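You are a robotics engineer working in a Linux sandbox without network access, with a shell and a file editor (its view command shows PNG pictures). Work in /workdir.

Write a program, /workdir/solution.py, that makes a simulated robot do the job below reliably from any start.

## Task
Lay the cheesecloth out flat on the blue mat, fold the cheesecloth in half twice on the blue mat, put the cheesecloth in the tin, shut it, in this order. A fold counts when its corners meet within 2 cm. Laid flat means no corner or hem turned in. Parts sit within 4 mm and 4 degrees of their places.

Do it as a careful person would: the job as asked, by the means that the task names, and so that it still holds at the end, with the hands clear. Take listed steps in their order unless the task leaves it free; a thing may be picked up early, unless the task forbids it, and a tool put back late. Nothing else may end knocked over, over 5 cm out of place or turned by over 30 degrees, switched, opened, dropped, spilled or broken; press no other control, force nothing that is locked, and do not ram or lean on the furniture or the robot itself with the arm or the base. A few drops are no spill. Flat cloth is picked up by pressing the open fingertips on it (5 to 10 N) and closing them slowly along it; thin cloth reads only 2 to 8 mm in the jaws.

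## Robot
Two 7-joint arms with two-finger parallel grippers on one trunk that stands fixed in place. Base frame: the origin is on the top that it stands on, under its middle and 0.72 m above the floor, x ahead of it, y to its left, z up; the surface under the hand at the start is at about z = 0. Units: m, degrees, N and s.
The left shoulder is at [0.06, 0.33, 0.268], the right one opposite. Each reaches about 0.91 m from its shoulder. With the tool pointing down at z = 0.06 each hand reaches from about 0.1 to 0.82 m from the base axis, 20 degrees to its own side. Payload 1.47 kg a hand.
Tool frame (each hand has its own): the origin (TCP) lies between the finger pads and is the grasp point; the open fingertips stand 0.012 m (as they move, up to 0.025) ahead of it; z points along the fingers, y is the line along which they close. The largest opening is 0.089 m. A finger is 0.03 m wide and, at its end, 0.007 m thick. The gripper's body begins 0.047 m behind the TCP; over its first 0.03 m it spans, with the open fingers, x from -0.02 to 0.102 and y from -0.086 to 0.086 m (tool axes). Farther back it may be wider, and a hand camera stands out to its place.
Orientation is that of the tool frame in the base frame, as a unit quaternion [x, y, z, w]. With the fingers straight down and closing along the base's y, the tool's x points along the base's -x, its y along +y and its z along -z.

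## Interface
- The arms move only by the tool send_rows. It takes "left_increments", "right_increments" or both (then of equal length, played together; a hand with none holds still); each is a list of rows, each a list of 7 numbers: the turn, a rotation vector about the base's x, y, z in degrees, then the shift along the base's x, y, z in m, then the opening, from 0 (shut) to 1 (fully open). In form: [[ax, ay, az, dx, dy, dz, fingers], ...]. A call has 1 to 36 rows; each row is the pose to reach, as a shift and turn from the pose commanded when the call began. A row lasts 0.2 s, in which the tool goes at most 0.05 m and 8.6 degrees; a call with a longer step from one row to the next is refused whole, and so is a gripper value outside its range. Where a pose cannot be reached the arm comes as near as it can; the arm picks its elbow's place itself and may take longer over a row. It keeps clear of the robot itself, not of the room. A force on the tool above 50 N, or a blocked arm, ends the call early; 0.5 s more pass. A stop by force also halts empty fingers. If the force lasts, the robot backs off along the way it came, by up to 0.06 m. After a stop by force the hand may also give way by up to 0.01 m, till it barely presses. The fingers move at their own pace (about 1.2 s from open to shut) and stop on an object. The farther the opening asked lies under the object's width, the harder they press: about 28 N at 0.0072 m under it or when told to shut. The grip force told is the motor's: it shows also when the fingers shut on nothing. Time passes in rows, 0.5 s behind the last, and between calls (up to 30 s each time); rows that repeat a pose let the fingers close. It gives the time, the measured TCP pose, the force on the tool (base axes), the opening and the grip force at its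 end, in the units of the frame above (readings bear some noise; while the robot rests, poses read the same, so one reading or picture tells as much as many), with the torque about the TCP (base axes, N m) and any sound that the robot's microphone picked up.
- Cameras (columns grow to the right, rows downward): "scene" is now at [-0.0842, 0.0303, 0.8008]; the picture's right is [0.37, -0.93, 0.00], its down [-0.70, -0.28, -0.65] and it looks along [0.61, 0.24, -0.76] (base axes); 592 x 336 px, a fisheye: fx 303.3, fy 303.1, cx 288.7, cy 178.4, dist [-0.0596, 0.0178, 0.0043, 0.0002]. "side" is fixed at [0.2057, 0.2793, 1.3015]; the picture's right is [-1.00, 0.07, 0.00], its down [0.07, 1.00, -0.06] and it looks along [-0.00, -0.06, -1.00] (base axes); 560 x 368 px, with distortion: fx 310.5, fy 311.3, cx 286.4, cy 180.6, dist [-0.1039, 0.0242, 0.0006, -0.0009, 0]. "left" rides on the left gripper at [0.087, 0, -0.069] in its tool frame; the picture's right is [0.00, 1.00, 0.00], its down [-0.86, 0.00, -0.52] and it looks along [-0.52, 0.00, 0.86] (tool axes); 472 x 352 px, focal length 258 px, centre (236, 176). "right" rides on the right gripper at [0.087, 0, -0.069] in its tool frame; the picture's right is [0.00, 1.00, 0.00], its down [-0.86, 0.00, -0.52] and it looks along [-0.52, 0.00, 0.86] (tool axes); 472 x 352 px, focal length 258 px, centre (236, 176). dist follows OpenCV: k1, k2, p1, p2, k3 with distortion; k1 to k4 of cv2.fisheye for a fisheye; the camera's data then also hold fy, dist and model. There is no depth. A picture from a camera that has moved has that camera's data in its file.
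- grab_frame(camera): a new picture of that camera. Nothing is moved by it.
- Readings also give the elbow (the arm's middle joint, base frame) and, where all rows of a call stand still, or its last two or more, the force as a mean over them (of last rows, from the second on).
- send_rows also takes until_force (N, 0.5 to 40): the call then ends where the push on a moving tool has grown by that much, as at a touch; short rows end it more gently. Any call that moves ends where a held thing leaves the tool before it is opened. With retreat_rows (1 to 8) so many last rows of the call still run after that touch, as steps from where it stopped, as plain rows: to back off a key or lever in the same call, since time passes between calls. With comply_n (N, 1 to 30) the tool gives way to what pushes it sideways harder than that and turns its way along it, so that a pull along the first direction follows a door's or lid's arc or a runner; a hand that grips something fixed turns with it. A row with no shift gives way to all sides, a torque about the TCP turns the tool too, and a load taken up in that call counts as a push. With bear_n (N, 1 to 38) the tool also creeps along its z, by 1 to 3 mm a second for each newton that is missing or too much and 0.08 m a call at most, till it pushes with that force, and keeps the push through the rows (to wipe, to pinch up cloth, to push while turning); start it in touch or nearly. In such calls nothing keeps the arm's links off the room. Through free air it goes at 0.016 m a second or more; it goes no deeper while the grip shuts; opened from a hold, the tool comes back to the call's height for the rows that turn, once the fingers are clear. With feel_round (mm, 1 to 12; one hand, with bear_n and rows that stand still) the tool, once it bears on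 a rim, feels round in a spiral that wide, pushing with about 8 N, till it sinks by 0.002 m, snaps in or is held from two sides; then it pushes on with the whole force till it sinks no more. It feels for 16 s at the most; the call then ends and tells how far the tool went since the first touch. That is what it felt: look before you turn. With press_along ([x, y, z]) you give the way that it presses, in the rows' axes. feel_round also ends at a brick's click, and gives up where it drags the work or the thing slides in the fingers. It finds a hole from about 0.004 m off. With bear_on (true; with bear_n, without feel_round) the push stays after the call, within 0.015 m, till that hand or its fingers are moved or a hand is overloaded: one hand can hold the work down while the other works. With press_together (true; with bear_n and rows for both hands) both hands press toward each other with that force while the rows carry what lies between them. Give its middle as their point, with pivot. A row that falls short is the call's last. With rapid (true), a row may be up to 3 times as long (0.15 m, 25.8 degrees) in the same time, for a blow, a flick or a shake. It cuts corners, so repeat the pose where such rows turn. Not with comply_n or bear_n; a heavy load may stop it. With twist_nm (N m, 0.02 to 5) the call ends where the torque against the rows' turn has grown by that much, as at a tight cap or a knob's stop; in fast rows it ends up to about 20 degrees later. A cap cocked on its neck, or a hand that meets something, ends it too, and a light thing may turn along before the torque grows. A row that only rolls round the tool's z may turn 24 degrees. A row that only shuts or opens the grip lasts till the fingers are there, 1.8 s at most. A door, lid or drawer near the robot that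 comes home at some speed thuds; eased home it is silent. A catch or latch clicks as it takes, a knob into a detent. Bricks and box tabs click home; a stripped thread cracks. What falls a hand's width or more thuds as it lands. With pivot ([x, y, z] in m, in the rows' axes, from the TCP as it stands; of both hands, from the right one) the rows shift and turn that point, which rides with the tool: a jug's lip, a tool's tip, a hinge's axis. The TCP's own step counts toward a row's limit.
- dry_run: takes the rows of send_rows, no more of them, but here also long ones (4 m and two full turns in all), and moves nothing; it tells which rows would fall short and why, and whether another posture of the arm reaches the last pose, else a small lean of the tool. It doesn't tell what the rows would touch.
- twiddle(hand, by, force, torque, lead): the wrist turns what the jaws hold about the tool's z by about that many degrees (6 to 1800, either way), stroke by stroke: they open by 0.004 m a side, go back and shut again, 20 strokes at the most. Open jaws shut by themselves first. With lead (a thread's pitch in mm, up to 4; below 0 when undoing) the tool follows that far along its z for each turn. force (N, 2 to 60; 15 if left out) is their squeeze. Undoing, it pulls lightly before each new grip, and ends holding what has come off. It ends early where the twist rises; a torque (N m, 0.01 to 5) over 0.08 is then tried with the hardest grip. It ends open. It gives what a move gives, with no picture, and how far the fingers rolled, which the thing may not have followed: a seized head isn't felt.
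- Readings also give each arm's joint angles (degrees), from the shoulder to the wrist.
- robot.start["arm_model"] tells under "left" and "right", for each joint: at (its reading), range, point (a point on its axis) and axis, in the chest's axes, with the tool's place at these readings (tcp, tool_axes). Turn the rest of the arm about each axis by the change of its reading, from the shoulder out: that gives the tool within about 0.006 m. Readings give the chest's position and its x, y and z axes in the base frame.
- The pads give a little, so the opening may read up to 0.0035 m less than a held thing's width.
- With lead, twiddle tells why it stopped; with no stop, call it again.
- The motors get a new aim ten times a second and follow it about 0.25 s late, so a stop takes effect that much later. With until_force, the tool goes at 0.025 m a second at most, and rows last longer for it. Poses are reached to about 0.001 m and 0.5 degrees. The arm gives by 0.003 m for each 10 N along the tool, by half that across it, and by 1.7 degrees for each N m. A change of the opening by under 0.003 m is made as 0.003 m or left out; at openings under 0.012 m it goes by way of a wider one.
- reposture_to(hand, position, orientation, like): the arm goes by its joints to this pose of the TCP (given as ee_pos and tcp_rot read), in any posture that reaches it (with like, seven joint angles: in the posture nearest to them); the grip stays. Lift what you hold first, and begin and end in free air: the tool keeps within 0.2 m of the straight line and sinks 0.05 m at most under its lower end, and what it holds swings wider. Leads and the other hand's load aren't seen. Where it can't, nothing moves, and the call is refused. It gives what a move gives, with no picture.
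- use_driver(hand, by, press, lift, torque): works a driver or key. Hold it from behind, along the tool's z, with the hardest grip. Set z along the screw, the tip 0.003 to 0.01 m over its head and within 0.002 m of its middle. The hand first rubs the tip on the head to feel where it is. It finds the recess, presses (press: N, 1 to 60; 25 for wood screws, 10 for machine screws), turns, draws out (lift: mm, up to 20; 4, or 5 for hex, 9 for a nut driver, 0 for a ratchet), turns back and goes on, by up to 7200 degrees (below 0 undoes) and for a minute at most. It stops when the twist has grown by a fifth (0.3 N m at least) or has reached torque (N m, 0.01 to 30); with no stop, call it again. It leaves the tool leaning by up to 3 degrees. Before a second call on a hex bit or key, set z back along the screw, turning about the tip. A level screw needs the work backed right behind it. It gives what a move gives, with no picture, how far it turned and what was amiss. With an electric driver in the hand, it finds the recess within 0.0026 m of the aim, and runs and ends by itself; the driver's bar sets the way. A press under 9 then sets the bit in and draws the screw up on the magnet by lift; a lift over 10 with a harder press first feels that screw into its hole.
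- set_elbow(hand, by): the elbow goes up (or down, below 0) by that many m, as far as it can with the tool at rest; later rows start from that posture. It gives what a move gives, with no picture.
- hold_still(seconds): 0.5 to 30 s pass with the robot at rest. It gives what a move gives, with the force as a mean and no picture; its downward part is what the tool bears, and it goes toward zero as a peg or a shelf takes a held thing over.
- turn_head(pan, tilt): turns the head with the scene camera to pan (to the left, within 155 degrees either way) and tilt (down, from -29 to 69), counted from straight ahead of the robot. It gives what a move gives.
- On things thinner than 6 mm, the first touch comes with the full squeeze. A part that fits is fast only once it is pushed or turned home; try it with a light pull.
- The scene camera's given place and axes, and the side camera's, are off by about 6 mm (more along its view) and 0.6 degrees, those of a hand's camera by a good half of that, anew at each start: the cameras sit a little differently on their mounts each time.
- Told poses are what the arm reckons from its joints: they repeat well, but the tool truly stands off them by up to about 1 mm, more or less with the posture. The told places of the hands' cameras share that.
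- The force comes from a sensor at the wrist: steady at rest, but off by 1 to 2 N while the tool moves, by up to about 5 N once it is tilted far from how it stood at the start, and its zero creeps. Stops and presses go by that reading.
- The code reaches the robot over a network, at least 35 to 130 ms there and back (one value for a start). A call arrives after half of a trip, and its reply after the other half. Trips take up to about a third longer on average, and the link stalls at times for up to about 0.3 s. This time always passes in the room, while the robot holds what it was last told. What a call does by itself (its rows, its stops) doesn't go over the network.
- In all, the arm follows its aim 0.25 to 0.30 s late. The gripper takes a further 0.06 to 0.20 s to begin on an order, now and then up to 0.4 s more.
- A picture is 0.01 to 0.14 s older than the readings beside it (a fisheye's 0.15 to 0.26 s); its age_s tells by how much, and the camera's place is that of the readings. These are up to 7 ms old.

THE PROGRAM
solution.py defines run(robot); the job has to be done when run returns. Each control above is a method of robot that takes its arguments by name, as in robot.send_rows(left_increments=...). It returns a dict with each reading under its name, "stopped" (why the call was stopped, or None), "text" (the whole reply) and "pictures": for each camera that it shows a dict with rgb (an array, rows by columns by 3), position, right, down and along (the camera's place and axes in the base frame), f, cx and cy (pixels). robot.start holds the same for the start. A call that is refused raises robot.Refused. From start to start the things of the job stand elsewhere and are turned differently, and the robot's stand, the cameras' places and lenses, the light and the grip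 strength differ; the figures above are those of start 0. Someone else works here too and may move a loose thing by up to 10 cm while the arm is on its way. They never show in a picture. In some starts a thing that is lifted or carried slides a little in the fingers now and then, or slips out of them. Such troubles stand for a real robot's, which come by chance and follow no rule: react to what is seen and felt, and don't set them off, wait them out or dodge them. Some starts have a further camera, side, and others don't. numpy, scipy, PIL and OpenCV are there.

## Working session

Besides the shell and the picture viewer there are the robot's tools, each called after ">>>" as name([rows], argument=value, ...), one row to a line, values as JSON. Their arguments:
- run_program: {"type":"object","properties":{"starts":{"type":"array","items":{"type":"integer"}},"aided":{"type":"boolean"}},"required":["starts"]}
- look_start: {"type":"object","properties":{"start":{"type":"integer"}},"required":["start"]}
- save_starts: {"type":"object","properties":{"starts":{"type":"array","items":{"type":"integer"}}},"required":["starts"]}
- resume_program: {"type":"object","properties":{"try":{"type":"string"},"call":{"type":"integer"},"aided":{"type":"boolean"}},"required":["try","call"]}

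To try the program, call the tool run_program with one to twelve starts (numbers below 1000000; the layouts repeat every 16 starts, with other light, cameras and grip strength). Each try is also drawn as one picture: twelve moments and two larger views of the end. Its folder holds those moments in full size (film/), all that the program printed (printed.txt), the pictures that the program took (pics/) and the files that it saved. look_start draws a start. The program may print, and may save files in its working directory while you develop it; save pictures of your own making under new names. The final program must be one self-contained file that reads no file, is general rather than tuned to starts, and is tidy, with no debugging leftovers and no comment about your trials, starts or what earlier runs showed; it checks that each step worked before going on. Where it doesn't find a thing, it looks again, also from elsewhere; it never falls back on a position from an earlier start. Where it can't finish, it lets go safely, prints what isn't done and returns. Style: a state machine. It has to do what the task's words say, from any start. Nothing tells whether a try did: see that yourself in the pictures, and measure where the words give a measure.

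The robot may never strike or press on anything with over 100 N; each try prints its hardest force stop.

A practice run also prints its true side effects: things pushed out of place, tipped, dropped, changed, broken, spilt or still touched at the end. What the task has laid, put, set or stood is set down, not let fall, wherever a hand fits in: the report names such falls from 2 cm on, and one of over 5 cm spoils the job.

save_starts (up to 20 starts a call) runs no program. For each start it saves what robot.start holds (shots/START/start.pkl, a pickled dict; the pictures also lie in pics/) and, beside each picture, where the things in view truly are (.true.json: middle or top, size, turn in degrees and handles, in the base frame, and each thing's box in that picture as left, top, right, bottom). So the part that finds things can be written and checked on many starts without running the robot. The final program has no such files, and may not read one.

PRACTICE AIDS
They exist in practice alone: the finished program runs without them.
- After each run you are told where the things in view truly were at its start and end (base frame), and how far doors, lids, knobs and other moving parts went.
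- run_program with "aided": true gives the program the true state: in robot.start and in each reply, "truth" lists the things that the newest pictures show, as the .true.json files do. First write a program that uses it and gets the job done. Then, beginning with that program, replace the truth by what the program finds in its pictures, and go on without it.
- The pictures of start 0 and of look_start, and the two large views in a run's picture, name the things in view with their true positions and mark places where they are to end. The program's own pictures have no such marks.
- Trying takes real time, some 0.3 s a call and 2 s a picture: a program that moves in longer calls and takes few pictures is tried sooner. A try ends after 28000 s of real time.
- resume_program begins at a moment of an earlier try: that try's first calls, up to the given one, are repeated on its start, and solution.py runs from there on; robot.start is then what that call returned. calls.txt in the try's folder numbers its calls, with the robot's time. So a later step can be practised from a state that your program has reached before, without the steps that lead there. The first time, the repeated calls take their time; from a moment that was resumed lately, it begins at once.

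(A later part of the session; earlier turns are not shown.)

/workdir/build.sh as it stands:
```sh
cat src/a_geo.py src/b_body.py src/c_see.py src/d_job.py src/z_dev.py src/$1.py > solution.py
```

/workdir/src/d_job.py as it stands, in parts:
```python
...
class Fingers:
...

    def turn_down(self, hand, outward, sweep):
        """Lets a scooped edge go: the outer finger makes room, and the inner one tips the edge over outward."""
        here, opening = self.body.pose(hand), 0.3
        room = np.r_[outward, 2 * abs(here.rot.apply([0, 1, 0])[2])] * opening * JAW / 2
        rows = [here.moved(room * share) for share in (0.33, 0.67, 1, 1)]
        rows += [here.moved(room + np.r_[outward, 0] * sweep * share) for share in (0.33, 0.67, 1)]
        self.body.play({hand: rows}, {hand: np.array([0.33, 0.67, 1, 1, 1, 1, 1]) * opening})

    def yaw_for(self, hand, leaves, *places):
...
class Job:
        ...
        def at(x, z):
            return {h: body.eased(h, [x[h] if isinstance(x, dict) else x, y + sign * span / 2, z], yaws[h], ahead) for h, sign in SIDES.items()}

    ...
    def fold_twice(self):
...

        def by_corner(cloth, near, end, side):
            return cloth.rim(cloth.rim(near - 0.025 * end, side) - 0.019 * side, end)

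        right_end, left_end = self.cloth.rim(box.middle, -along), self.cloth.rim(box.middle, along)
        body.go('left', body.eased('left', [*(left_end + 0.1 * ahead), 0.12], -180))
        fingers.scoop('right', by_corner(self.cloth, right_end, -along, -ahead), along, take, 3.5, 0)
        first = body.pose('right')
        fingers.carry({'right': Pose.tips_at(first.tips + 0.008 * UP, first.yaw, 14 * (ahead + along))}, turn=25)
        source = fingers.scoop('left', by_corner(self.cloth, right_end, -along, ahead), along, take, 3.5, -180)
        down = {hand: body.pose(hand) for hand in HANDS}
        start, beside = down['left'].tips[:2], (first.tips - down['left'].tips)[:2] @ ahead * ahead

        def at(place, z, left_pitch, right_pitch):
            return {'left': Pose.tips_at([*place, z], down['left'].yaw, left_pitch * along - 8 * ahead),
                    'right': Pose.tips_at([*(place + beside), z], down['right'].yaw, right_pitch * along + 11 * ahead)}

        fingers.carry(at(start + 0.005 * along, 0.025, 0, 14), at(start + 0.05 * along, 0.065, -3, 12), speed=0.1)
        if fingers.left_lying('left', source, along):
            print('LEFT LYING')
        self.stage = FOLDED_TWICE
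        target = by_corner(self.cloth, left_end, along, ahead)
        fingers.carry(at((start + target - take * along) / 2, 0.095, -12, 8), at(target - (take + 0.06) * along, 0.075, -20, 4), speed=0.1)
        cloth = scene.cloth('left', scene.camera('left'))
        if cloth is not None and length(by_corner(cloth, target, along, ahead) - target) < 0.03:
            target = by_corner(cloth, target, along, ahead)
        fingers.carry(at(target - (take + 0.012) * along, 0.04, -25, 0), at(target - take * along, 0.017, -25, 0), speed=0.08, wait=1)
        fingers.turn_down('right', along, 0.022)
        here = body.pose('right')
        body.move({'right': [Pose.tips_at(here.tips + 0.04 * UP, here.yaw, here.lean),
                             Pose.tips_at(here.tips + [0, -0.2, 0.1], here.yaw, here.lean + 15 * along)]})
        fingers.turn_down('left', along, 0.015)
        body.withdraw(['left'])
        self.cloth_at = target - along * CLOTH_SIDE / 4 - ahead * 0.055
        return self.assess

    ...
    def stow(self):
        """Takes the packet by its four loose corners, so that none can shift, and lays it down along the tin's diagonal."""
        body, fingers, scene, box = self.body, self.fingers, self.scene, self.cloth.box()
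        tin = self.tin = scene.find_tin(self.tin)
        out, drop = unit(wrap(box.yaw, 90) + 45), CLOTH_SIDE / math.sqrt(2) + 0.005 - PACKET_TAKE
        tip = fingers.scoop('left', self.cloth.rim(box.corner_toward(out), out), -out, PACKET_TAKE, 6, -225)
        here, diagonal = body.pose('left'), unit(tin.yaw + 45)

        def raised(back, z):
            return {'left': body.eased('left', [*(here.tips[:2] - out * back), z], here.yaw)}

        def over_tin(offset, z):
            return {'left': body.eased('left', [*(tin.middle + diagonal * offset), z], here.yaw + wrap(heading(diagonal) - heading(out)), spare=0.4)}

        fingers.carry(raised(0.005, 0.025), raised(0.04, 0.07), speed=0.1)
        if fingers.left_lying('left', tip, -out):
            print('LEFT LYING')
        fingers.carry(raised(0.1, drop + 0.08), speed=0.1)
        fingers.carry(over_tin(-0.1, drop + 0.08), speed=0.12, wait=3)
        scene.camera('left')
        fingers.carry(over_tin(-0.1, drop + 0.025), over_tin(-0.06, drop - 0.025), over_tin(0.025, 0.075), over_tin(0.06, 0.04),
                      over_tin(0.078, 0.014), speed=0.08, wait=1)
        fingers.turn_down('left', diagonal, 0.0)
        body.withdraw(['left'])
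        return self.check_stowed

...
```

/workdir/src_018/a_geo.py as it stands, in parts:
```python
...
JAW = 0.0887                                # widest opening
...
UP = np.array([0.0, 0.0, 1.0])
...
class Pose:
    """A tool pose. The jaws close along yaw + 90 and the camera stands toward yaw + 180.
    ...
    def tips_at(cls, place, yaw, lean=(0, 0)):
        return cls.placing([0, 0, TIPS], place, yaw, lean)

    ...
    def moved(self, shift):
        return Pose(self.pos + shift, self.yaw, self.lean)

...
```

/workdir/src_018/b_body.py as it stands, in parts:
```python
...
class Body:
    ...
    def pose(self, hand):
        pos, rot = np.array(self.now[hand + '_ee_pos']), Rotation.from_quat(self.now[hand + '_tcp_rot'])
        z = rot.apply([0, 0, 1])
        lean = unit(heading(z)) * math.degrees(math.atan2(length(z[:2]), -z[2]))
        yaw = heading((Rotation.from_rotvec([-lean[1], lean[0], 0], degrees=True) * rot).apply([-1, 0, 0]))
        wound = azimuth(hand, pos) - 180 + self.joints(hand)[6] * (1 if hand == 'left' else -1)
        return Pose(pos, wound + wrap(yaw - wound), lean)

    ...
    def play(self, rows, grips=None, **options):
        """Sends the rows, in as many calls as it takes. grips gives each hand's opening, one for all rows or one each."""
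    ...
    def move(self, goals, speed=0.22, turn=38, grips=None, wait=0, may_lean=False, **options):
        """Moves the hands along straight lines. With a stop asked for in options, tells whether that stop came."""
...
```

```bash
cd /workdir; python3 - <<'E'
p='src/d_job.py'; s=open(p).read()
s=s.replace("14 * (ahead + along))","13 * ahead + 8 * along)").replace("0.025, 0, 14), at(start + 0.05 * along, 0.065, -3, 12)","0.025, 0, 8), at(start + 0.05 * along, 0.065, -3, 8)")
s=s.replace("""        body.move({'right': [Pose.tips_at(here.tips + 0.04 * UP, here.yaw, here.lean),
                             Pose.tips_at(here.tips + [0, -0.2, 0.1], here.yaw, here.lean + 15 * along)]})
""","""        body.move({'right': [here.moved([0, -0.005, 0.035]), here.moved([0, -0.2, 0.08])]})
""")
open(p,'w').write(s)
E
sh build.sh x4; printf '%s\n' 4 2 13 1 | xargs -P2 -I{} sh -c 'python3 dev/mock.py {} > /tmp/mock{}.txt 2>&1'; tail -n 3 /tmp/mock4.txt /tmp/mock2.txt /tmp/mock13.txt /tmp/mock1.txt; grep 'fold_twice\|stow' /tmp/mock_start4/moves.txt | grep -v grab | tail -n 28 | cut -c1-230
```

```text
==> /tmp/mock4.txt <==
fold_twice: the right arm cannot go straight to [0.32 0.18 0.12]
The cloth lies folded in the shut tin.
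['check_shut'] 34

==> /tmp/mock2.txt <==
give_up: the right arm cannot go straight to [0.32 0.37 0.13]
Not done: put it in the tin, shut the tin
['give_up'] 22

==> /tmp/mock13.txt <==
The cloth lies folded in the shut tin.
['check_shut'] 39

==> /tmp/mock1.txt <==
fold_twice: the right arm cannot go straight to [0.27 0.18 0.12]
The cloth lies folded in the shut tin.
['check_shut'] 31
134.1 +1.6 send_rows move<go<fold_twice | l [0.482 0.373 0.12 ] -180 [0. 0.] g88.7 J[7, -2, -13, 134, -1, 48, -5] F[0.0, 0.0, 0.0]
137.1 +3.0 reposture_to reposture<hover<scoop<fold_twice | r [0.325 0.089 0.1  ] 0 [0. 0.] g88.7 J[58, 12, 0, 120, 0, 48, -122] F[0.0, 0.0, 0.0]
137.9 +0.8 send_rows move<hover<scoop<fold_twice | r [0.325 0.089 0.06 ] 0 [0. 4.] g36.0 J[57, 15, 0, 125, 3, 37, -125] F[0.0, 0.0, 0.0]
139.2 +1.2 send_rows move<scoop<fold_twice | r [0.325 0.089 0.01 ] 0 [0. 4.] g36.0 J[56, 21, 1, 126, 3, 30, -126] F[0.0, 0.0, 0.0]
141.6 +2.4 send_rows rub<scoop<fold_twice | r [0.325 0.107 0.01 ] 0 [0. 4.] g3.0 J[57, 23, 1, 122, 3, 31, -124] F[0.0, 0.0, 0.0]
142.8 +1.2 send_rows move<carry<fold_twice | r [0.325 0.107 0.018] 0 [13.  8.] g3.0 J[71, 19, -11, 133, -14, 16, -106] F[0.0, 0.0, 0.0]
144.8 +2.0 send_rows move<hover<scoop<fold_twice | l [0.439 0.089 0.06 ] -180 [0. 4.] g36.0 J[27, 10, 7, 130, -6, 42, 38] F[0.0, 0.0, 0.0]
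146.1 +1.2 send_rows move<scoop<fold_twice | l [0.439 0.089 0.01 ] -180 [0. 4.] g36.0 J[27, 17, 6, 131, -8, 34, 40] F[0.0, 0.0, 0.0]
148.5 +2.4 send_rows rub<scoop<fold_twice | l [0.439 0.107 0.01 ] -180 [0. 4.] g3.0 J[26, 16, 6, 133, -8, 33, 38] F[0.0, 0.0, 0.0]
150.3 +1.8 send_rows move<carry<fold_twice | l [0.439 0.157 0.065] -180 [-8. -3.] g3.0 J[15, 7, 7, 132, 7, 47, 17] F[0.0, 0.0, 0.0] | r [0.325 0.157 0.065] 0 [11.  8.] g3.0 J[69, 19, -6, 121, -9, 28, -109] F[0.0, 0.0, 0.0]
152.6 +2.2 send_rows move<carry<fold_twice | l [0.439 0.283 0.075] -180 [ -8. -20.] g3.0 J[1, 3, -4, 137, 25, 53, -21] F[0.0, 0.0, 0.0] | r [0.325 0.283 0.075] 0 [11.  4.] g3.0 J[73, 40, -5, 84, -8, 49, -106] F[0.0, 0.0, 0.0]
154.7 +2.0 send_rows move<carry<fold_twice | l [0.439 0.343 0.017] -180 [ -8. -25.] g3.0 J[-6, 14, -8, 134, 32, 51, -38] F[0.0, 0.0, 0.0] | r [0.325 0.343 0.017] 0 [11. -0.] g3.0 J[74, 64, -5, 51, -7, 62, -105] F[0.0, 0.0, 0.0]
156.8 +2.0 send_rows turn_down<fold_twice | r [0.325  0.3783 0.017 ] 0 [11. -0.] g26.6 J[75, 79, -10, 24, 0, 75, -107] F[0.0, 0.0, 0.0]
172.3 +3.0 reposture_to reposture<hover<scoop<stow | l [0.4441 0.3621 0.1   ] -225 [0. 0.] g88.7 J[-5, -7, 0, 143, 0, 44, -50] F[0.0, 0.0, 0.0]
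173.1 +0.8 send_rows move<hover<scoop<stow | l [0.4441 0.3621 0.06  ] -225 [-4. -4.] g46.0 J[-5, 2, -2, 141, 6, 43, -56] F[0.0, 0.0, 0.0]
174.4 +1.2 send_rows move<scoop<stow | l [0.444 0.362 0.01 ] -225 [-4. -4.] g46.0 J[-5, 9, -1, 142, 7, 34, -57] F[0.0, 0.0, 0.0]
177.2 +2.8 send_rows rub<scoop<stow | l [0.4278 0.3458 0.01  ] -225 [-4. -4.] g3.0 J[-4, 7, -1, 146, 7, 33, -55] F[0.0, 0.0, 0.0]
178.6 +1.4 send_rows move<carry<stow | l [0.3995 0.3175 0.07  ] -225 [0. 0.] g3.0 J[1, -11, 1, 154, 0, 38, -43] F[0.0, 0.0, 0.0]
181.3 +2.6 send_rows move<carry<stow | l [0.3571 0.2751 0.2557] -225 [-10.   2.] g3.0 J[4, -25, 6, 131, 2, 84, -37] F[0.0, 0.0, 0.0]
184.7 +3.4 send_rows move<carry<stow | l [0.3313 0.5193 0.2557] -225 [-0. -0.] g3.0 J[-8, -31, -21, 135, -11, 75, -69] F[0.0, 0.0, 0.0]
190.0 +5.2 send_rows move<carry<stow | l [0.4571 0.6452 0.014 ] -225 [0. 0.] g3.0 J[-12, 26, -27, 119, 19, 38, -97] F[0.0, 0.0, 0.0]
192.1 +2.0 send_rows turn_down<stow | l [0.4665 0.6546 0.014 ] -225 [0. 0.] g26.6 J[-13, 28, -26, 116, 19, 40, -97] F[0.0, 0.0, 0.0]
193.4 +1.2 send_rows move<withdraw<stow | l [0.4665 0.6546 0.104 ] -225 [-0.  0.] g26.6 J[-10, 18, -31, 113, 12, 51, -92] F[0.0, 0.0, 0.0]
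196.4 +3.0 reposture_to reposture<go<look<search<find_tin<check_stowed | l [0.3928 0.5993 0.2667] -225 [ 11. -11.] g26.6 J[-48, -10, 0, 118, 16, 73, -97] F[0.0, 0.0, 0.0]
197.2 +0.8 send_rows set_grips<go<look<search<find_tin<check_stowed | l [0.3928 0.5993 0.2667] -225 [ 11. -11.] g88.7 J[-48, -10, 0, 118, 16, 73, -97] F[0.0, 0.0, 0.0]
```

```bash
cd /workdir; python3 - <<'E'
p='src/d_job.py'; s=open(p).read()
def rep(a,b):
    global s
    assert a in s,a
    s=s.replace(a,b)
rep("""        here, opening = self.body.pose(hand), 0.3
        room = np.r_[outward, 2 * abs(here.rot.apply([0, 1, 0])[2])] * opening * JAW / 2
        rows = [here.moved(room * share) for share in (0.33, 0.67, 1, 1)]
        rows += [here.moved(room + np.r_[outward, 0] * sweep * share) for share in (0.33, 0.67, 1)]
        self.body.play({hand: rows}, {hand: np.array([0.33, 0.67, 1, 1, 1, 1, 1]) * opening})
""","""        here, rows = self.body.pose(hand), []
        openings = np.array([0.33, 0.67, 1, 1, 1, 1, 1]) * 0.3
        for opening, share in zip(openings, (0, 0, 0, 0, 0.33, 0.67, 1)):
            lean = here.lean + outward * pitch * share
            rise = abs(math.sin(math.radians(lean @ outward))) * opening * JAW / 2
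            rows.append(Pose.tips_at(here.tips + np.r_[outward * (opening * JAW / 2 + sweep * share), rise], here.yaw, lean))
        self.body.play({hand: rows}, {hand: openings})
""")
rep("def turn_down(self, hand, outward, sweep):","def turn_down(self, hand, outward, sweep=0.0, pitch=0.0):")
rep("fingers.turn_down('right', along, 0.022)","fingers.turn_down('right', along, 0.022, 10)")
rep("fingers.turn_down('left', along, 0.015)","fingers.turn_down('left', along, 0.018, 15)")
rep("fingers.turn_down('left', diagonal, 0.0)","fingers.turn_down('left', diagonal)")
rep("0.04, -25, 0), at(target - take * along, 0.017, -25, 0)","0.04, -22, 4), at(target - take * along, 0.017, -22, 4)")
open(p,'w').write(s)
E
sh build.sh x4; printf '%s\n' 4 2 1 0 | xargs -P2 -I{} sh -c 'python3 dev/mock.py {} > /tmp/mock{}.txt 2>&1'; tail -n 3 /tmp/mock4.txt /tmp/mock2.txt /tmp/mock0.txt /tmp/mock1.txt; grep 'fold_twice' /tmp/mock_start4/moves.txt | grep -v grab | tail -n 6 | cut -c1-230
```

```text
==> /tmp/mock4.txt <==
The cloth lies folded in the shut tin.
['check_shut'] 34

==> /tmp/mock2.txt <==
The cloth lies folded in the shut tin.
['check_shut'] 36

==> /tmp/mock0.txt <==
The cloth lies folded in the shut tin.
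['check_shut'] 36

==> /tmp/mock1.txt <==
The cloth lies folded in the shut tin.
['check_shut'] 41
152.6 +2.2 send_rows move<carry<fold_twice | l [0.439 0.283 0.075] -180 [ -8. -20.] g3.0 J[1, 3, -4, 137, 25, 53, -21] F[0.0, 0.0, 0.0] | r [0.325 0.283 0.075] 0 [11.  4.] g3.0 J[73, 40, -5, 84, -8, 49, -106] F[0.0, 0.0, 0.0]
154.7 +2.0 send_rows move<carry<fold_twice | l [0.439 0.343 0.017] -180 [ -8. -22.] g3.0 J[-5, 13, -8, 135, 29, 49, -35] F[0.0, 0.0, 0.0] | r [0.325 0.343 0.017] 0 [11.  4.] g3.0 J[74, 58, -4, 62, -7, 53, -105] F[0.0, 0.0, 0.0]
156.8 +2.0 send_rows turn_down<fold_twice | r [0.325  0.3783 0.0202] 0 [11. 14.] g26.6 J[72, 58, -3, 66, -6, 40, -105] F[0.0, 0.0, 0.0]
158.7 +1.8 send_rows move<fold_twice | r [0.325  0.1783 0.1002] 0 [11. 14.] g26.6 J[66, 16, -3, 122, -6, 25, -112] F[0.0, 0.0, 0.0]
160.8 +2.0 send_rows turn_down<fold_twice | l [0.439  0.3743 0.0186] -180 [-8. -7.] g26.6 J[1, 10, -10, 138, 11, 42, -18] F[0.0, 0.0, 0.0]
162.1 +1.2 send_rows move<withdraw<fold_twice | l [0.439  0.3743 0.1086] -180 [0. 0.] g26.6 J[3, -9, -10, 143, -2, 45, -5] F[0.0, 0.0, 0.0]
```

>>> run_program(starts=[113,114,116,118,125,126], aided=true)

```text
start 113: the program ran to its end; ended at 354 s after 150 calls; force stops 0; side effects: none; picture: runs/020_start113/film.png
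truly, at the start (base frame, m): cheesecloth middle [0.208, -0.137, 0.018], its own corners [[0.127, -0.19, 0.001], [0.116, -0.099, 0.001], [0.158, -0.024, 0.002], [0.363, -0.167, 0.001]], 37% lying open; blue mat top [0.225, 0.25, 0.003], turned 90.0 degrees; tin top [0.302, 0.59, 0.004], turned 90.0 degrees; tin lid middle [0.008, 0.719, 0.02], turned -37.0 degrees; tin middle [0.302, 0.59, 0.025], turned 90.0 degrees
truly, at the end (base frame, m): cheesecloth middle [0.333, 0.239, 0.006], its own corners [[0.383, 0.082, 0.004], [0.387, 0.378, 0.004], [0.404, 0.399, 0.004], [0.414, 0.112, 0.014]], 55% lying open; blue mat top [0.225, 0.25, 0.003], turned 90.0 degrees; tin top [0.302, 0.59, 0.004], turned 90.0 degrees; tin lid middle [0.008, 0.719, 0.02], turned -37.0 degrees
assess: the cloth does not lie as it should
assess: the cloth does not lie as it should
Not done: lay the cloth out flat, fold it once, fold it again, put it in the tin, shut the tin
['give_up'] 1350

start 114: the program ran to its end; ended at 256 s after 139 calls; force stops 0; side effects: none; picture: runs/020_start114/film.png
truly, at the start (base frame, m): cheesecloth middle [0.231, -0.187, 0.016], its own corners [[0.134, -0.193, 0.004], [0.153, -0.105, 0.001], [0.207, -0.071, 0.001], [0.358, -0.258, 0.002]], 36% lying open; blue mat top [0.275, 0.25, 0.003], turned 90.0 degrees; tin top [0.352, 0.59, 0.004], turned 90.0 degrees; tin lid middle [0.025, 0.634, 0.02], turned 78.0 degrees; tin middle [0.352, 0.59, 0.025], turned 90.0 degrees
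truly, at the end (base frame, m): cheesecloth middle [0.37, 0.593, 0.013], its own corners [[0.432, 0.663, 0.014], [0.436, 0.66, 0.016], [0.431, 0.669, 0.029], [0.334, 0.511, 0.012]], 27% lying open; blue mat top [0.275, 0.25, 0.003], turned 90.0 degrees; tin top [0.352, 0.59, 0.004], turned 90.0 degrees; tin lid middle [0.025, 0.634, 0.02], turned 78.0 degrees; tin middle [0.352, 0.59, 0.025], turned 90.0 degrees
check_stowed: the packet does not lie folded in the tin
take_heap: the heap was missed
Not done: lay the cloth out flat, fold it once, fold it again, put it in the tin, shut the tin
['give_up'] 840

start 116: the program ran to its end; ended at 482 s after 243 calls; force stops 0; side effects: none; picture: runs/020_start116/film.png
truly, at the start (base frame, m): cheesecloth middle [0.307, -0.13, 0.018], its own corners [[0.217, -0.14, 0.001], [0.213, -0.053, 0.001], [0.297, -0.019, 0.001], [0.443, -0.204, 0.001]], 36% lying open; blue mat top [0.325, 0.25, 0.003], turned 90.0 degrees; tin top [0.402, 0.59, 0.004], turned 90.0 degrees; tin lid middle [-0.012, 0.582, 0.02], turned 94.0 degrees; tin middle [0.402, 0.59, 0.025], turned 90.0 degrees
truly, at the end (base frame, m): cheesecloth middle [0.417, 0.6, 0.008], its own corners [[0.477, 0.674, 0.025], [0.47, 0.644, 0.024], [0.477, 0.666, 0.005], [0.476, 0.66, 0.018]], 27% lying open; blue mat top [0.325, 0.25, 0.003], turned 90.0 degrees; tin top [0.402, 0.59, 0.004], turned 90.0 degrees; tin lid middle [0.401, 0.591, 0.058], turned 90.0 degrees; tin middle [0.402, 0.59, 0.025], turned 90.0 degrees
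assess: the cloth does not lie as it should
The cloth lies folded in the shut tin.
['check_shut'] 1823

start 118: the program ran to its end; ended at 244 s after 122 calls; force stops 0; side effects: none; picture: runs/020_start118/film.png
truly, at the start (base frame, m): cheesecloth middle [0.391, -0.155, 0.019], its own corners [[0.297, -0.158, 0.002], [0.332, -0.068, 0.001], [0.385, -0.034, 0.001], [0.516, -0.242, 0.001]], 36% lying open; blue mat top [0.325, 0.2, 0.003], turned 90.0 degrees; tin top [0.402, 0.54, 0.004], turned 90.0 degrees; tin lid middle [0.097, 0.535, 0.02], turned 104.0 degrees
truly, at the end (base frame, m): cheesecloth middle [0.363, 0.257, 0.016], its own corners [[0.405, 0.172, 0.004], [0.354, 0.166, 0.004], [0.361, 0.171, 0.004], [0.375, 0.191, 0.027]], 21% lying open; blue mat top [0.325, 0.2, 0.003], turned 90.0 degrees; tin top [0.402, 0.54, 0.004], turned 90.0 degrees; tin lid middle [0.097, 0.535, 0.02], turned 104.0 degrees; tin middle [0.402, 0.54, 0.025], turned 90.0 degrees
assess: the cloth does not lie as it should
take_trailing_corner: reposture_to was refused: it found no way there; nothing moved
Not done: lay the cloth out flat, fold it once, fold it again, put it in the tin, shut the tin
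['give_up'] 892

start 125: the program ran to its end; ended at 306 s after 160 calls; force stops 0; side effects: none; picture: runs/020_start125/film.png
truly, at the start (base frame, m): cheesecloth middle [0.237, -0.185, 0.018], its own corners [[0.155, -0.244, 0.003], [0.156, -0.139, 0.001], [0.166, -0.095, 0.001], [0.389, -0.193, 0.002]], 36% lying open; blue mat top [0.275, 0.15, 0.003], turned 90.0 degrees; tin top [0.352, 0.49, 0.004], turned 90.0 degrees; tin lid middle [0.044, 0.563, 0.02], turned 48.0 degrees
truly, at the end (base frame, m): cheesecloth middle [0.362, 0.499, 0.008], its own corners [[0.43, 0.56, 0.005], [0.429, 0.563, 0.005], [0.423, 0.57, 0.009], [0.424, 0.557, 0.027]], 27% lying open; blue mat top [0.275, 0.15, 0.003], turned 90.0 degrees; tin top [0.345, 0.488, 0.004], turned 90.0 degrees; tin lid middle [0.045, 0.564, 0.02], turned 49.0 degrees; tin middle [0.345, 0.488, 0.025], turned 90.0 degrees
shut: stopped in row 5 (left hand): the held thing left the tool; the commanded pose is now the measured one
shut: the lid does not go down on the tin
Not done: shut the tin
['give_up'] 968

start 126: the program ran to its end; ended at 265 s after 142 calls; force stops 0; side effects: none; picture: runs/020_start126/film.png
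truly, at the start (base frame, m): cheesecloth middle [0.354, -0.195, 0.018], its own corners [[0.252, -0.19, 0.001], [0.313, -0.118, 0.001], [0.398, -0.07, 0.008], [0.459, -0.304, 0.002]], 37% lying open; blue mat top [0.325, 0.15, 0.003], turned 90.0 degrees; tin top [0.402, 0.49, 0.004], turned 90.0 degrees; tin lid middle [0.092, 0.561, 0.02], turned -90.0 degrees
truly, at the end (base frame, m): cheesecloth middle [0.42, 0.501, 0.009], its own corners [[0.471, 0.557, 0.017], [0.483, 0.56, 0.013], [0.477, 0.573, 0.026], [0.465, 0.548, 0.024]], 27% lying open; blue mat top [0.325, 0.15, 0.003], turned 90.0 degrees; tin top [0.402, 0.49, 0.004], turned 90.0 degrees; tin lid middle [0.401, 0.492, 0.058], turned -90.0 degrees; tin middle [0.402, 0.49, 0.025], turned 90.0 degrees
The cloth lies folded in the shut tin.
['check_shut'] 838
```

```bash
cd /workdir; python3 dev/seq.py runs/020_*; for n in 113 114 116 118 125 126; do echo == $n; grep -E 'pic .* (assess|land|freed|check_stowed|stow) |PRINT|Trace' runs/020_start$n/log.txt | sed 's/ open.*//' | cut -c1-150 | tail -n +2; done
```

```text
020_start113 
   H@21 p29 d T p32 s324 d T p29 s322 d T p29 s359 hv S p32 L@73 s213 [14:open 0.99] !the cloth does not lie as it! 
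   H@90 p29 d T p29 s363 hv S p29 L@120 s213 [20:open 0.99] F1@133 p23/29 s270 [22:27,43] !the cloth does not lie as it! !lay the cloth out flat, fold!
020_start114 
   H@21 p27 d T p27 s363 hv S p24 L@46 s212 [12:open 1.0] F1@58 p27/24 s269 [13:1,8] F2@75 sc111 sc41 [22:160] ST@103 sc51 cs [29:185] !the packet does not lie fold! 
   H@133 p0 !the heap was missed! !lay the cloth out flat, fold!
020_start116 
   H@21 p27 d T p27 s341 hv S p27 L@46 s213 [12:open 1.0] F1@57 p27/27 s281 [13:1,6] F2@74 sc39 sc23 [22:34] !the cloth does not lie as it! 
   H@105 p20 d T p27 s278 d T p27 s341 hv S p23 L@146 s212 [27:open 1.0] F1@156 p27/27 s282 [28:8,10] F2@174 sc47 sc74 [37:28] ST@202 sc47 cs [44:31] lid@223 shut
020_start118 
   H@23 p29 d T p29 s361 hv S p29 L@48 s213 [13:open 1.0] F1@59 p29/25 s279 [14:4,9] F2@77 sc36 sc68 [23:41] !the cloth does not lie as it! 
   H@108 p61 d T !reposture_to was refused: it! !lay the cloth out flat, fold!
020_start125 
   H@21 p29 d T p29 s360 hv S p31 L@46 s213 [12:open 1.0] F1@58 p29/29 s278 [13:1,9] F2@75 sc96 sc60 [22:30] ST@103 sc44 cs [29:14] lid@124 shut !stopped in row 5 (left hand)! cs [34:14] lid@141 shut !the lid does not go down on ! !shut the tin!
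020_start126 
   H@21 p27 d T p27 s361 hv S p27 L@46 s213 [12:open 0.98] F1@58 p27/27 s281 [13:3,7] F2@75 sc33 sc27 [22:30] ST@103 sc45 cs [29:28] lid@124 shut
== 113
199.9 pic 14 assess own [[0.151, 0.376, 0.005], [0.443, 0.362, 0.012], [0.429, 0.068, 0.002], [0.136, 0.086, 0.004]]
201.1 pic 15 assess own [[0.151, 0.376, 0.005], [0.443, 0.362, 0.012], [0.429, 0.068, 0.002], [0.136, 0.086, 0.004]]
PRINT assess: the cloth does not lie as it should
202.6 pic 16 assess own [[0.151, 0.376, 0.005], [0.443, 0.362, 0.012], [0.429, 0.068, 0.002], [0.136, 0.086, 0.004]]
203.7 pic 17 assess own [[0.151, 0.376, 0.005], [0.443, 0.362, 0.012], [0.429, 0.068, 0.002], [0.136, 0.086, 0.004]]
310.4 pic 20 assess own [[0.137, 0.083, 0.005], [0.15, 0.373, 0.009], [0.443, 0.371, 0.001], [0.42, 0.086, 0.013]]
311.4 pic 21 assess own [[0.137, 0.083, 0.005], [0.15, 0.373, 0.009], [0.443, 0.371, 0.001], [0.42, 0.086, 0.013]]
353.4 pic 22 assess own [[0.383, 0.082, 0.004], [0.387, 0.378, 0.004], [0.404, 0.399, 0.004], [0.414, 0.112, 0.014]]
PRINT assess: the cloth does not lie as it should
PRINT Not done: lay the cloth out flat, fold it once, fold it again, put it in the tin, shut the tin
PRINT ['give_up'] 1350
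== 114
125.9 pic 12 assess own [[0.15, 0.367, 0.005], [0.443, 0.375, 0.004], [0.448, 0.081, 0.004], [0.152, 0.075, 0.004]]
164.8 pic 13 assess own [[0.455, 0.382, 0.004], [0.456, 0.383, 0.006], [0.458, 0.087, 0.006], [0.451, 0.084, 0.004]]
190.7 pic 18 land own [[0.458, 0.379, 0.004], [0.46, 0.378, 0.005], [0.447, 0.356, 0.03], [0.364, 0.244, 0.021]]
192.7 pic 19 freed own [[0.458, 0.379, 0.004], [0.46, 0.378, 0.005], [0.447, 0.355, 0.029], [0.36, 0.253, 0.018]]
195.3 pic 20 land own [[0.458, 0.379, 0.004], [0.46, 0.378, 0.005], [0.447, 0.355, 0.029], [0.36, 0.252, 0.017]]
197.4 pic 21 freed own [[0.458, 0.379, 0.004], [0.46, 0.378, 0.005], [0.454, 0.379, 0.007], [0.361, 0.252, 0.017]]
204.0 pic 22 assess own [[0.458, 0.379, 0.004], [0.46, 0.378, 0.005], [0.454, 0.379, 0.007], [0.361, 0.252, 0.017]]
206.5 pic 23 stow own [[0.458, 0.379, 0.004], [0.46, 0.378, 0.005], [0.454, 0.379, 0.007], [0.361, 0.252, 0.017]]
209.6 pic 24 stow own [[0.458, 0.379, 0.004], [0.46, 0.378, 0.005], [0.454, 0.379, 0.007], [0.361, 0.252, 0.017]]
215.4 pic 25 stow own [[0.401, 0.322, 0.063], [0.404, 0.319, 0.067], [0.396, 0.327, 0.071], [0.363, 0.252, 0.017]]
221.6 pic 26 stow own [[0.285, 0.518, 0.256], [0.288, 0.515, 0.261], [0.28, 0.522, 0.264], [0.285, 0.478, 0.051]]
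226.8 pic 27 land own [[0.41, 0.644, 0.014], [0.414, 0.641, 0.019], [0.406, 0.648, 0.022], [0.335, 0.511, 0.012]]
228.9 pic 28 freed own [[0.424, 0.662, 0.022], [0.429, 0.66, 0.022], [0.423, 0.665, 0.028], [0.335, 0.511, 0.012]]
233.6 pic 29 check_stowed own [[0.432, 0.663, 0.014], [0.436, 0.66, 0.016], [0.431, 0.669, 0.029], [0.334, 0.511, 0.012]]
233.6 pic 30 check_stowed own [[0.432, 0.663, 0.014], [0.436, 0.66, 0.016], [0.431, 0.669, 0.029], [0.334, 0.511, 0.012]]
PRINT check_stowed: the packet does not lie folded in the tin
239.0 pic 31 assess own [[0.432, 0.663, 0.014], [0.436, 0.66, 0.016], [0.431, 0.669, 0.029], [0.334, 0.511, 0.012]]
240.3 pic 32 assess own [[0.432, 0.663, 0.014], [0.436, 0.66, 0.016], [0.431, 0.669, 0.029], [0.334, 0.511, 0.012]]
242.6 pic 33 assess own [[0.432, 0.663, 0.014], [0.436, 0.66, 0.016], [0.431, 0.669, 0.029], [0.334, 0.511, 0.012]]
244.1 pic 34 assess own [[0.432, 0.663, 0.014], [0.436, 0.66, 0.016], [0.431, 0.669, 0.029], [0.334, 0.511, 0.012]]
PRINT take_heap: the heap was missed
PRINT Not done: lay the cloth out flat, fold it once, fold it again, put it in the tin, shut the tin
PRINT ['give_up'] 840
== 116
126.9 pic 12 assess own [[0.202, 0.372, 0.005], [0.494, 0.373, 0.004], [0.496, 0.08, 0.004], [0.201, 0.079, 0.004]]
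167.5 pic 13 assess own [[0.46, 0.376, 0.004], [0.461, 0.375, 0.005], [0.463, 0.08, 0.005], [0.457, 0.078, 0.004]]
191.2 pic 18 land own [[0.466, 0.372, 0.004], [0.467, 0.371, 0.005], [0.457, 0.347, 0.026], [0.441, 0.343, 0.018]]
193.2 pic 19 freed own [[0.466, 0.372, 0.004], [0.467, 0.371, 0.005], [0.457, 0.347, 0.026], [0.441, 0.343, 0.018]]
195.0 pic 20 land own [[0.466, 0.372, 0.004], [0.467, 0.371, 0.005], [0.457, 0.347, 0.026], [0.441, 0.343, 0.018]]
197.8 pic 21 freed own [[0.466, 0.372, 0.004], [0.467, 0.371, 0.005], [0.456, 0.385, 0.004], [0.444, 0.353, 0.016]]
205.4 pic 22 assess own [[0.466, 0.372, 0.004], [0.467, 0.371, 0.005], [0.456, 0.385, 0.004], [0.444, 0.353, 0.016]]
PRINT assess: the cloth does not lie as it should
211.1 pic 23 assess own [[0.466, 0.372, 0.004], [0.467, 0.371, 0.005], [0.456, 0.385, 0.004], [0.444, 0.353, 0.016]]
345.5 pic 27 assess own [[0.498, 0.082, 0.004], [0.204, 0.077, 0.004], [0.2, 0.372, 0.008], [0.483, 0.364, 0.011]]
386.1 pic 28 assess own [[0.464, 0.084, 0.007], [0.456, 0.082, 0.004], [0.455, 0.379, 0.004], [0.452, 0.369, 0.013]]
409.5 pic 33 land own [[0.457, 0.352, 0.034], [0.447, 0.344, 0.017], [0.461, 0.376, 0.004], [0.457, 0.364, 0.013]]
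411.5 pic 34 freed own [[0.457, 0.352, 0.034], [0.446, 0.344, 0.017], [0.463, 0.375, 0.004], [0.458, 0.363, 0.013]]
413.5 pic 35 land own [[0.457, 0.352, 0.034], [0.446, 0.344, 0.016], [0.463, 0.375, 0.004], [0.458, 0.363, 0.013]]
415.5 pic 36 freed own [[0.463, 0.373, 0.021], [0.453, 0.35, 0.022], [0.465, 0.375, 0.004], [0.46, 0.368, 0.014]]
422.6 pic 37 assess own [[0.463, 0.373, 0.021], [0.453, 0.35, 0.022], [0.465, 0.375, 0.004], [0.46, 0.368, 0.014]]
424.9 pic 38 stow own [[0.463, 0.373, 0.021], [0.453, 0.35, 0.022], [0.465, 0.375, 0.004], [0.46, 0.368, 0.014]]
427.9 pic 39 stow own [[0.463, 0.373, 0.021], [0.453, 0.35, 0.022], [0.465, 0.375, 0.004], [0.46, 0.368, 0.014]]
433.9 pic 40 stow own [[0.399, 0.326, 0.089], [0.405, 0.314, 0.074], [0.4, 0.324, 0.063], [0.403, 0.322, 0.074]]
439.8 pic 41 stow own [[0.328, 0.524, 0.282], [0.336, 0.512, 0.268], [0.331, 0.521, 0.255], [0.333, 0.519, 0.267]]
445.1 pic 42 land own [[0.453, 0.65, 0.04], [0.461, 0.638, 0.026], [0.456, 0.647, 0.014], [0.458, 0.645, 0.025]]
447.1 pic 43 freed own [[0.471, 0.666, 0.037], [0.468, 0.643, 0.025], [0.475, 0.665, 0.005], [0.476, 0.66, 0.02]]
451.6 pic 44 check_stowed own [[0.477, 0.674, 0.025], [0.47, 0.644, 0.024], [0.477, 0.666, 0.005], [0.476, 0.66, 0.018]]
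451.6 pic 45 check_stowed own [[0.477, 0.674, 0.025], [0.47, 0.644, 0.024], [0.477, 0.666, 0.005], [0.476, 0.66, 0.018]]
PRINT The cloth lies folded in the shut tin.
PRINT ['check_shut'] 1823
== 118
37.3 pic 10 assess own [[0.297, -0.158, 0.002], [0.332, -0.068, 0.001], [0.385, -0.034, 0.001], [0.516, -0.242, 0.001]]
127.3 pic 13 assess own [[0.199, 0.329, 0.005], [0.495, 0.326, 0.004], [0.494, 0.034, 0.006], [0.198, 0.035, 0.004]]
168.9 pic 14 assess own [[0.457, 0.328, 0.004], [0.461, 0.327, 0.006], [0.461, 0.033, 0.008], [0.452, 0.03, 0.004]]
194.8 pic 19 land own [[0.465, 0.32, 0.004], [0.468, 0.318, 0.005], [0.449, 0.302, 0.039], [0.42, 0.286, 0.024]]
196.9 pic 20 freed own [[0.465, 0.32, 0.004], [0.468, 0.318, 0.005], [0.449, 0.302, 0.039], [0.417, 0.29, 0.021]]
198.9 pic 21 land own [[0.465, 0.32, 0.004], [0.468, 0.318, 0.005], [0.449, 0.302, 0.039], [0.417, 0.29, 0.021]]
201.1 pic 22 freed own [[0.465, 0.32, 0.004], [0.468, 0.318, 0.005], [0.456, 0.325, 0.007], [0.428, 0.307, 0.023]]
207.8 pic 23 assess own [[0.465, 0.32, 0.004], [0.468, 0.318, 0.005], [0.456, 0.325, 0.007], [0.428, 0.307, 0.023]]
PRINT assess: the cloth does not lie as it should
213.4 pic 24 assess own [[0.465, 0.32, 0.004], [0.468, 0.318, 0.005], [0.456, 0.325, 0.007], [0.428, 0.307, 0.023]]
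PRINT take_trailing_corner: reposture_to was refused: it found no way there; nothing moved
PRINT Not done: lay the cloth out flat, fold it once, fold it again, put it in the tin, shut the tin
PRINT ['give_up'] 892
== 125
128.0 pic 12 assess own [[0.151, 0.273, 0.005], [0.446, 0.273, 0.004], [0.446, -0.021, 0.006], [0.153, -0.02, 0.004]]
170.1 pic 13 assess own [[0.452, 0.281, 0.004], [0.453, 0.281, 0.006], [0.458, -0.014, 0.006], [0.45, -0.017, 0.004]]
195.8 pic 18 land own [[0.456, 0.28, 0.004], [0.457, 0.279, 0.005], [0.45, 0.252, 0.027], [0.43, 0.234, 0.021]]
197.9 pic 19 freed own [[0.456, 0.281, 0.004], [0.457, 0.279, 0.005], [0.45, 0.252, 0.027], [0.43, 0.234, 0.021]]
199.9 pic 20 land own [[0.456, 0.281, 0.004], [0.457, 0.279, 0.005], [0.45, 0.252, 0.027], [0.43, 0.234, 0.021]]
202.8 pic 21 freed own [[0.457, 0.28, 0.004], [0.458, 0.279, 0.005], [0.451, 0.283, 0.011], [0.439, 0.256, 0.027]]
210.0 pic 22 assess own [[0.457, 0.28, 0.004], [0.458, 0.279, 0.005], [0.451, 0.283, 0.011], [0.439, 0.256, 0.027]]
213.1 pic 23 stow own [[0.457, 0.28, 0.004], [0.458, 0.279, 0.005], [0.451, 0.283, 0.011], [0.439, 0.256, 0.027]]
216.9 pic 24 stow own [[0.457, 0.28, 0.004], [0.458, 0.279, 0.005], [0.451, 0.283, 0.011], [0.439, 0.256, 0.027]]
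222.8 pic 25 stow own [[0.397, 0.225, 0.063], [0.399, 0.223, 0.066], [0.393, 0.228, 0.071], [0.4, 0.221, 0.089]]
229.2 pic 26 stow own [[0.284, 0.417, 0.255], [0.287, 0.415, 0.257], [0.282, 0.421, 0.262], [0.291, 0.414, 0.28]]
234.5 pic 27 land own [[0.41, 0.543, 0.014], [0.412, 0.541, 0.016], [0.407, 0.546, 0.021], [0.413, 0.539, 0.04]]
236.6 pic 28 freed own [[0.425, 0.556, 0.02], [0.43, 0.557, 0.017], [0.423, 0.564, 0.021], [0.425, 0.549, 0.036]]
242.3 pic 29 check_stowed own [[0.437, 0.562, 0.005], [0.436, 0.564, 0.005], [0.43, 0.572, 0.009], [0.431, 0.558, 0.027]]
242.3 pic 30 check_stowed own [[0.437, 0.562, 0.005], [0.436, 0.564, 0.005], [0.43, 0.572, 0.009], [0.431, 0.558, 0.027]]
PRINT shut: stopped in row 5 (left hand): the held thing left the tool; the commanded pose is now the measured one
262.8 pic 34 check_stowed own [[0.437, 0.562, 0.005], [0.436, 0.564, 0.005], [0.43, 0.572, 0.009], [0.431, 0.558, 0.027]]
262.8 pic 35 check_stowed own [[0.437, 0.562, 0.005], [0.436, 0.564, 0.005], [0.43, 0.572, 0.009], [0.431, 0.558, 0.027]]
PRINT shut: the lid does not go down on the tin
PRINT Not done: shut the tin
PRINT ['give_up'] 968
== 126
126.2 pic 12 assess own [[0.206, 0.276, 0.006], [0.502, 0.27, 0.004], [0.495, -0.022, 0.006], [0.202, -0.017, 0.004]]
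168.2 pic 13 assess own [[0.458, 0.284, 0.004], [0.46, 0.282, 0.005], [0.464, -0.011, 0.008], [0.458, -0.014, 0.004]]
195.1 pic 18 land own [[0.467, 0.279, 0.004], [0.47, 0.277, 0.005], [0.46, 0.254, 0.027], [0.445, 0.25, 0.018]]
197.3 pic 19 freed own [[0.467, 0.279, 0.004], [0.47, 0.277, 0.005], [0.46, 0.254, 0.027], [0.446, 0.25, 0.018]]
199.3 pic 20 land own [[0.467, 0.279, 0.004], [0.47, 0.277, 0.005], [0.46, 0.254, 0.027], [0.446, 0.25, 0.018]]
201.5 pic 21 freed own [[0.467, 0.279, 0.004], [0.47, 0.277, 0.005], [0.461, 0.283, 0.006], [0.446, 0.259, 0.018]]
208.5 pic 22 assess own [[0.467, 0.279, 0.004], [0.47, 0.277, 0.005], [0.461, 0.283, 0.006], [0.446, 0.259, 0.018]]
210.9 pic 23 stow own [[0.467, 0.279, 0.004], [0.47, 0.277, 0.005], [0.461, 0.283, 0.006], [0.446, 0.259, 0.018]]
214.2 pic 24 stow own [[0.467, 0.279, 0.004], [0.47, 0.277, 0.005], [0.461, 0.283, 0.006], [0.446, 0.259, 0.018]]
220.3 pic 25 stow own [[0.404, 0.227, 0.063], [0.407, 0.224, 0.064], [0.4, 0.232, 0.072], [0.403, 0.224, 0.071]]
226.8 pic 26 stow own [[0.332, 0.42, 0.255], [0.335, 0.418, 0.256], [0.329, 0.425, 0.264], [0.332, 0.417, 0.263]]
232.2 pic 27 land own [[0.459, 0.545, 0.014], [0.462, 0.543, 0.015], [0.454, 0.55, 0.023], [0.458, 0.542, 0.022]]
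234.3 pic 28 freed own [[0.47, 0.556, 0.018], [0.481, 0.558, 0.013], [0.471, 0.567, 0.022], [0.463, 0.545, 0.025]]
239.1 pic 29 check_stowed own [[0.471, 0.557, 0.017], [0.483, 0.56, 0.013], [0.477, 0.573, 0.026], [0.464, 0.548, 0.024]]
239.1 pic 30 check_stowed own [[0.471, 0.557, 0.017], [0.483, 0.56, 0.013], [0.477, 0.573, 0.026], [0.464, 0.548, 0.024]]
PRINT The cloth lies folded in the shut tin.
PRINT ['check_shut'] 838
```

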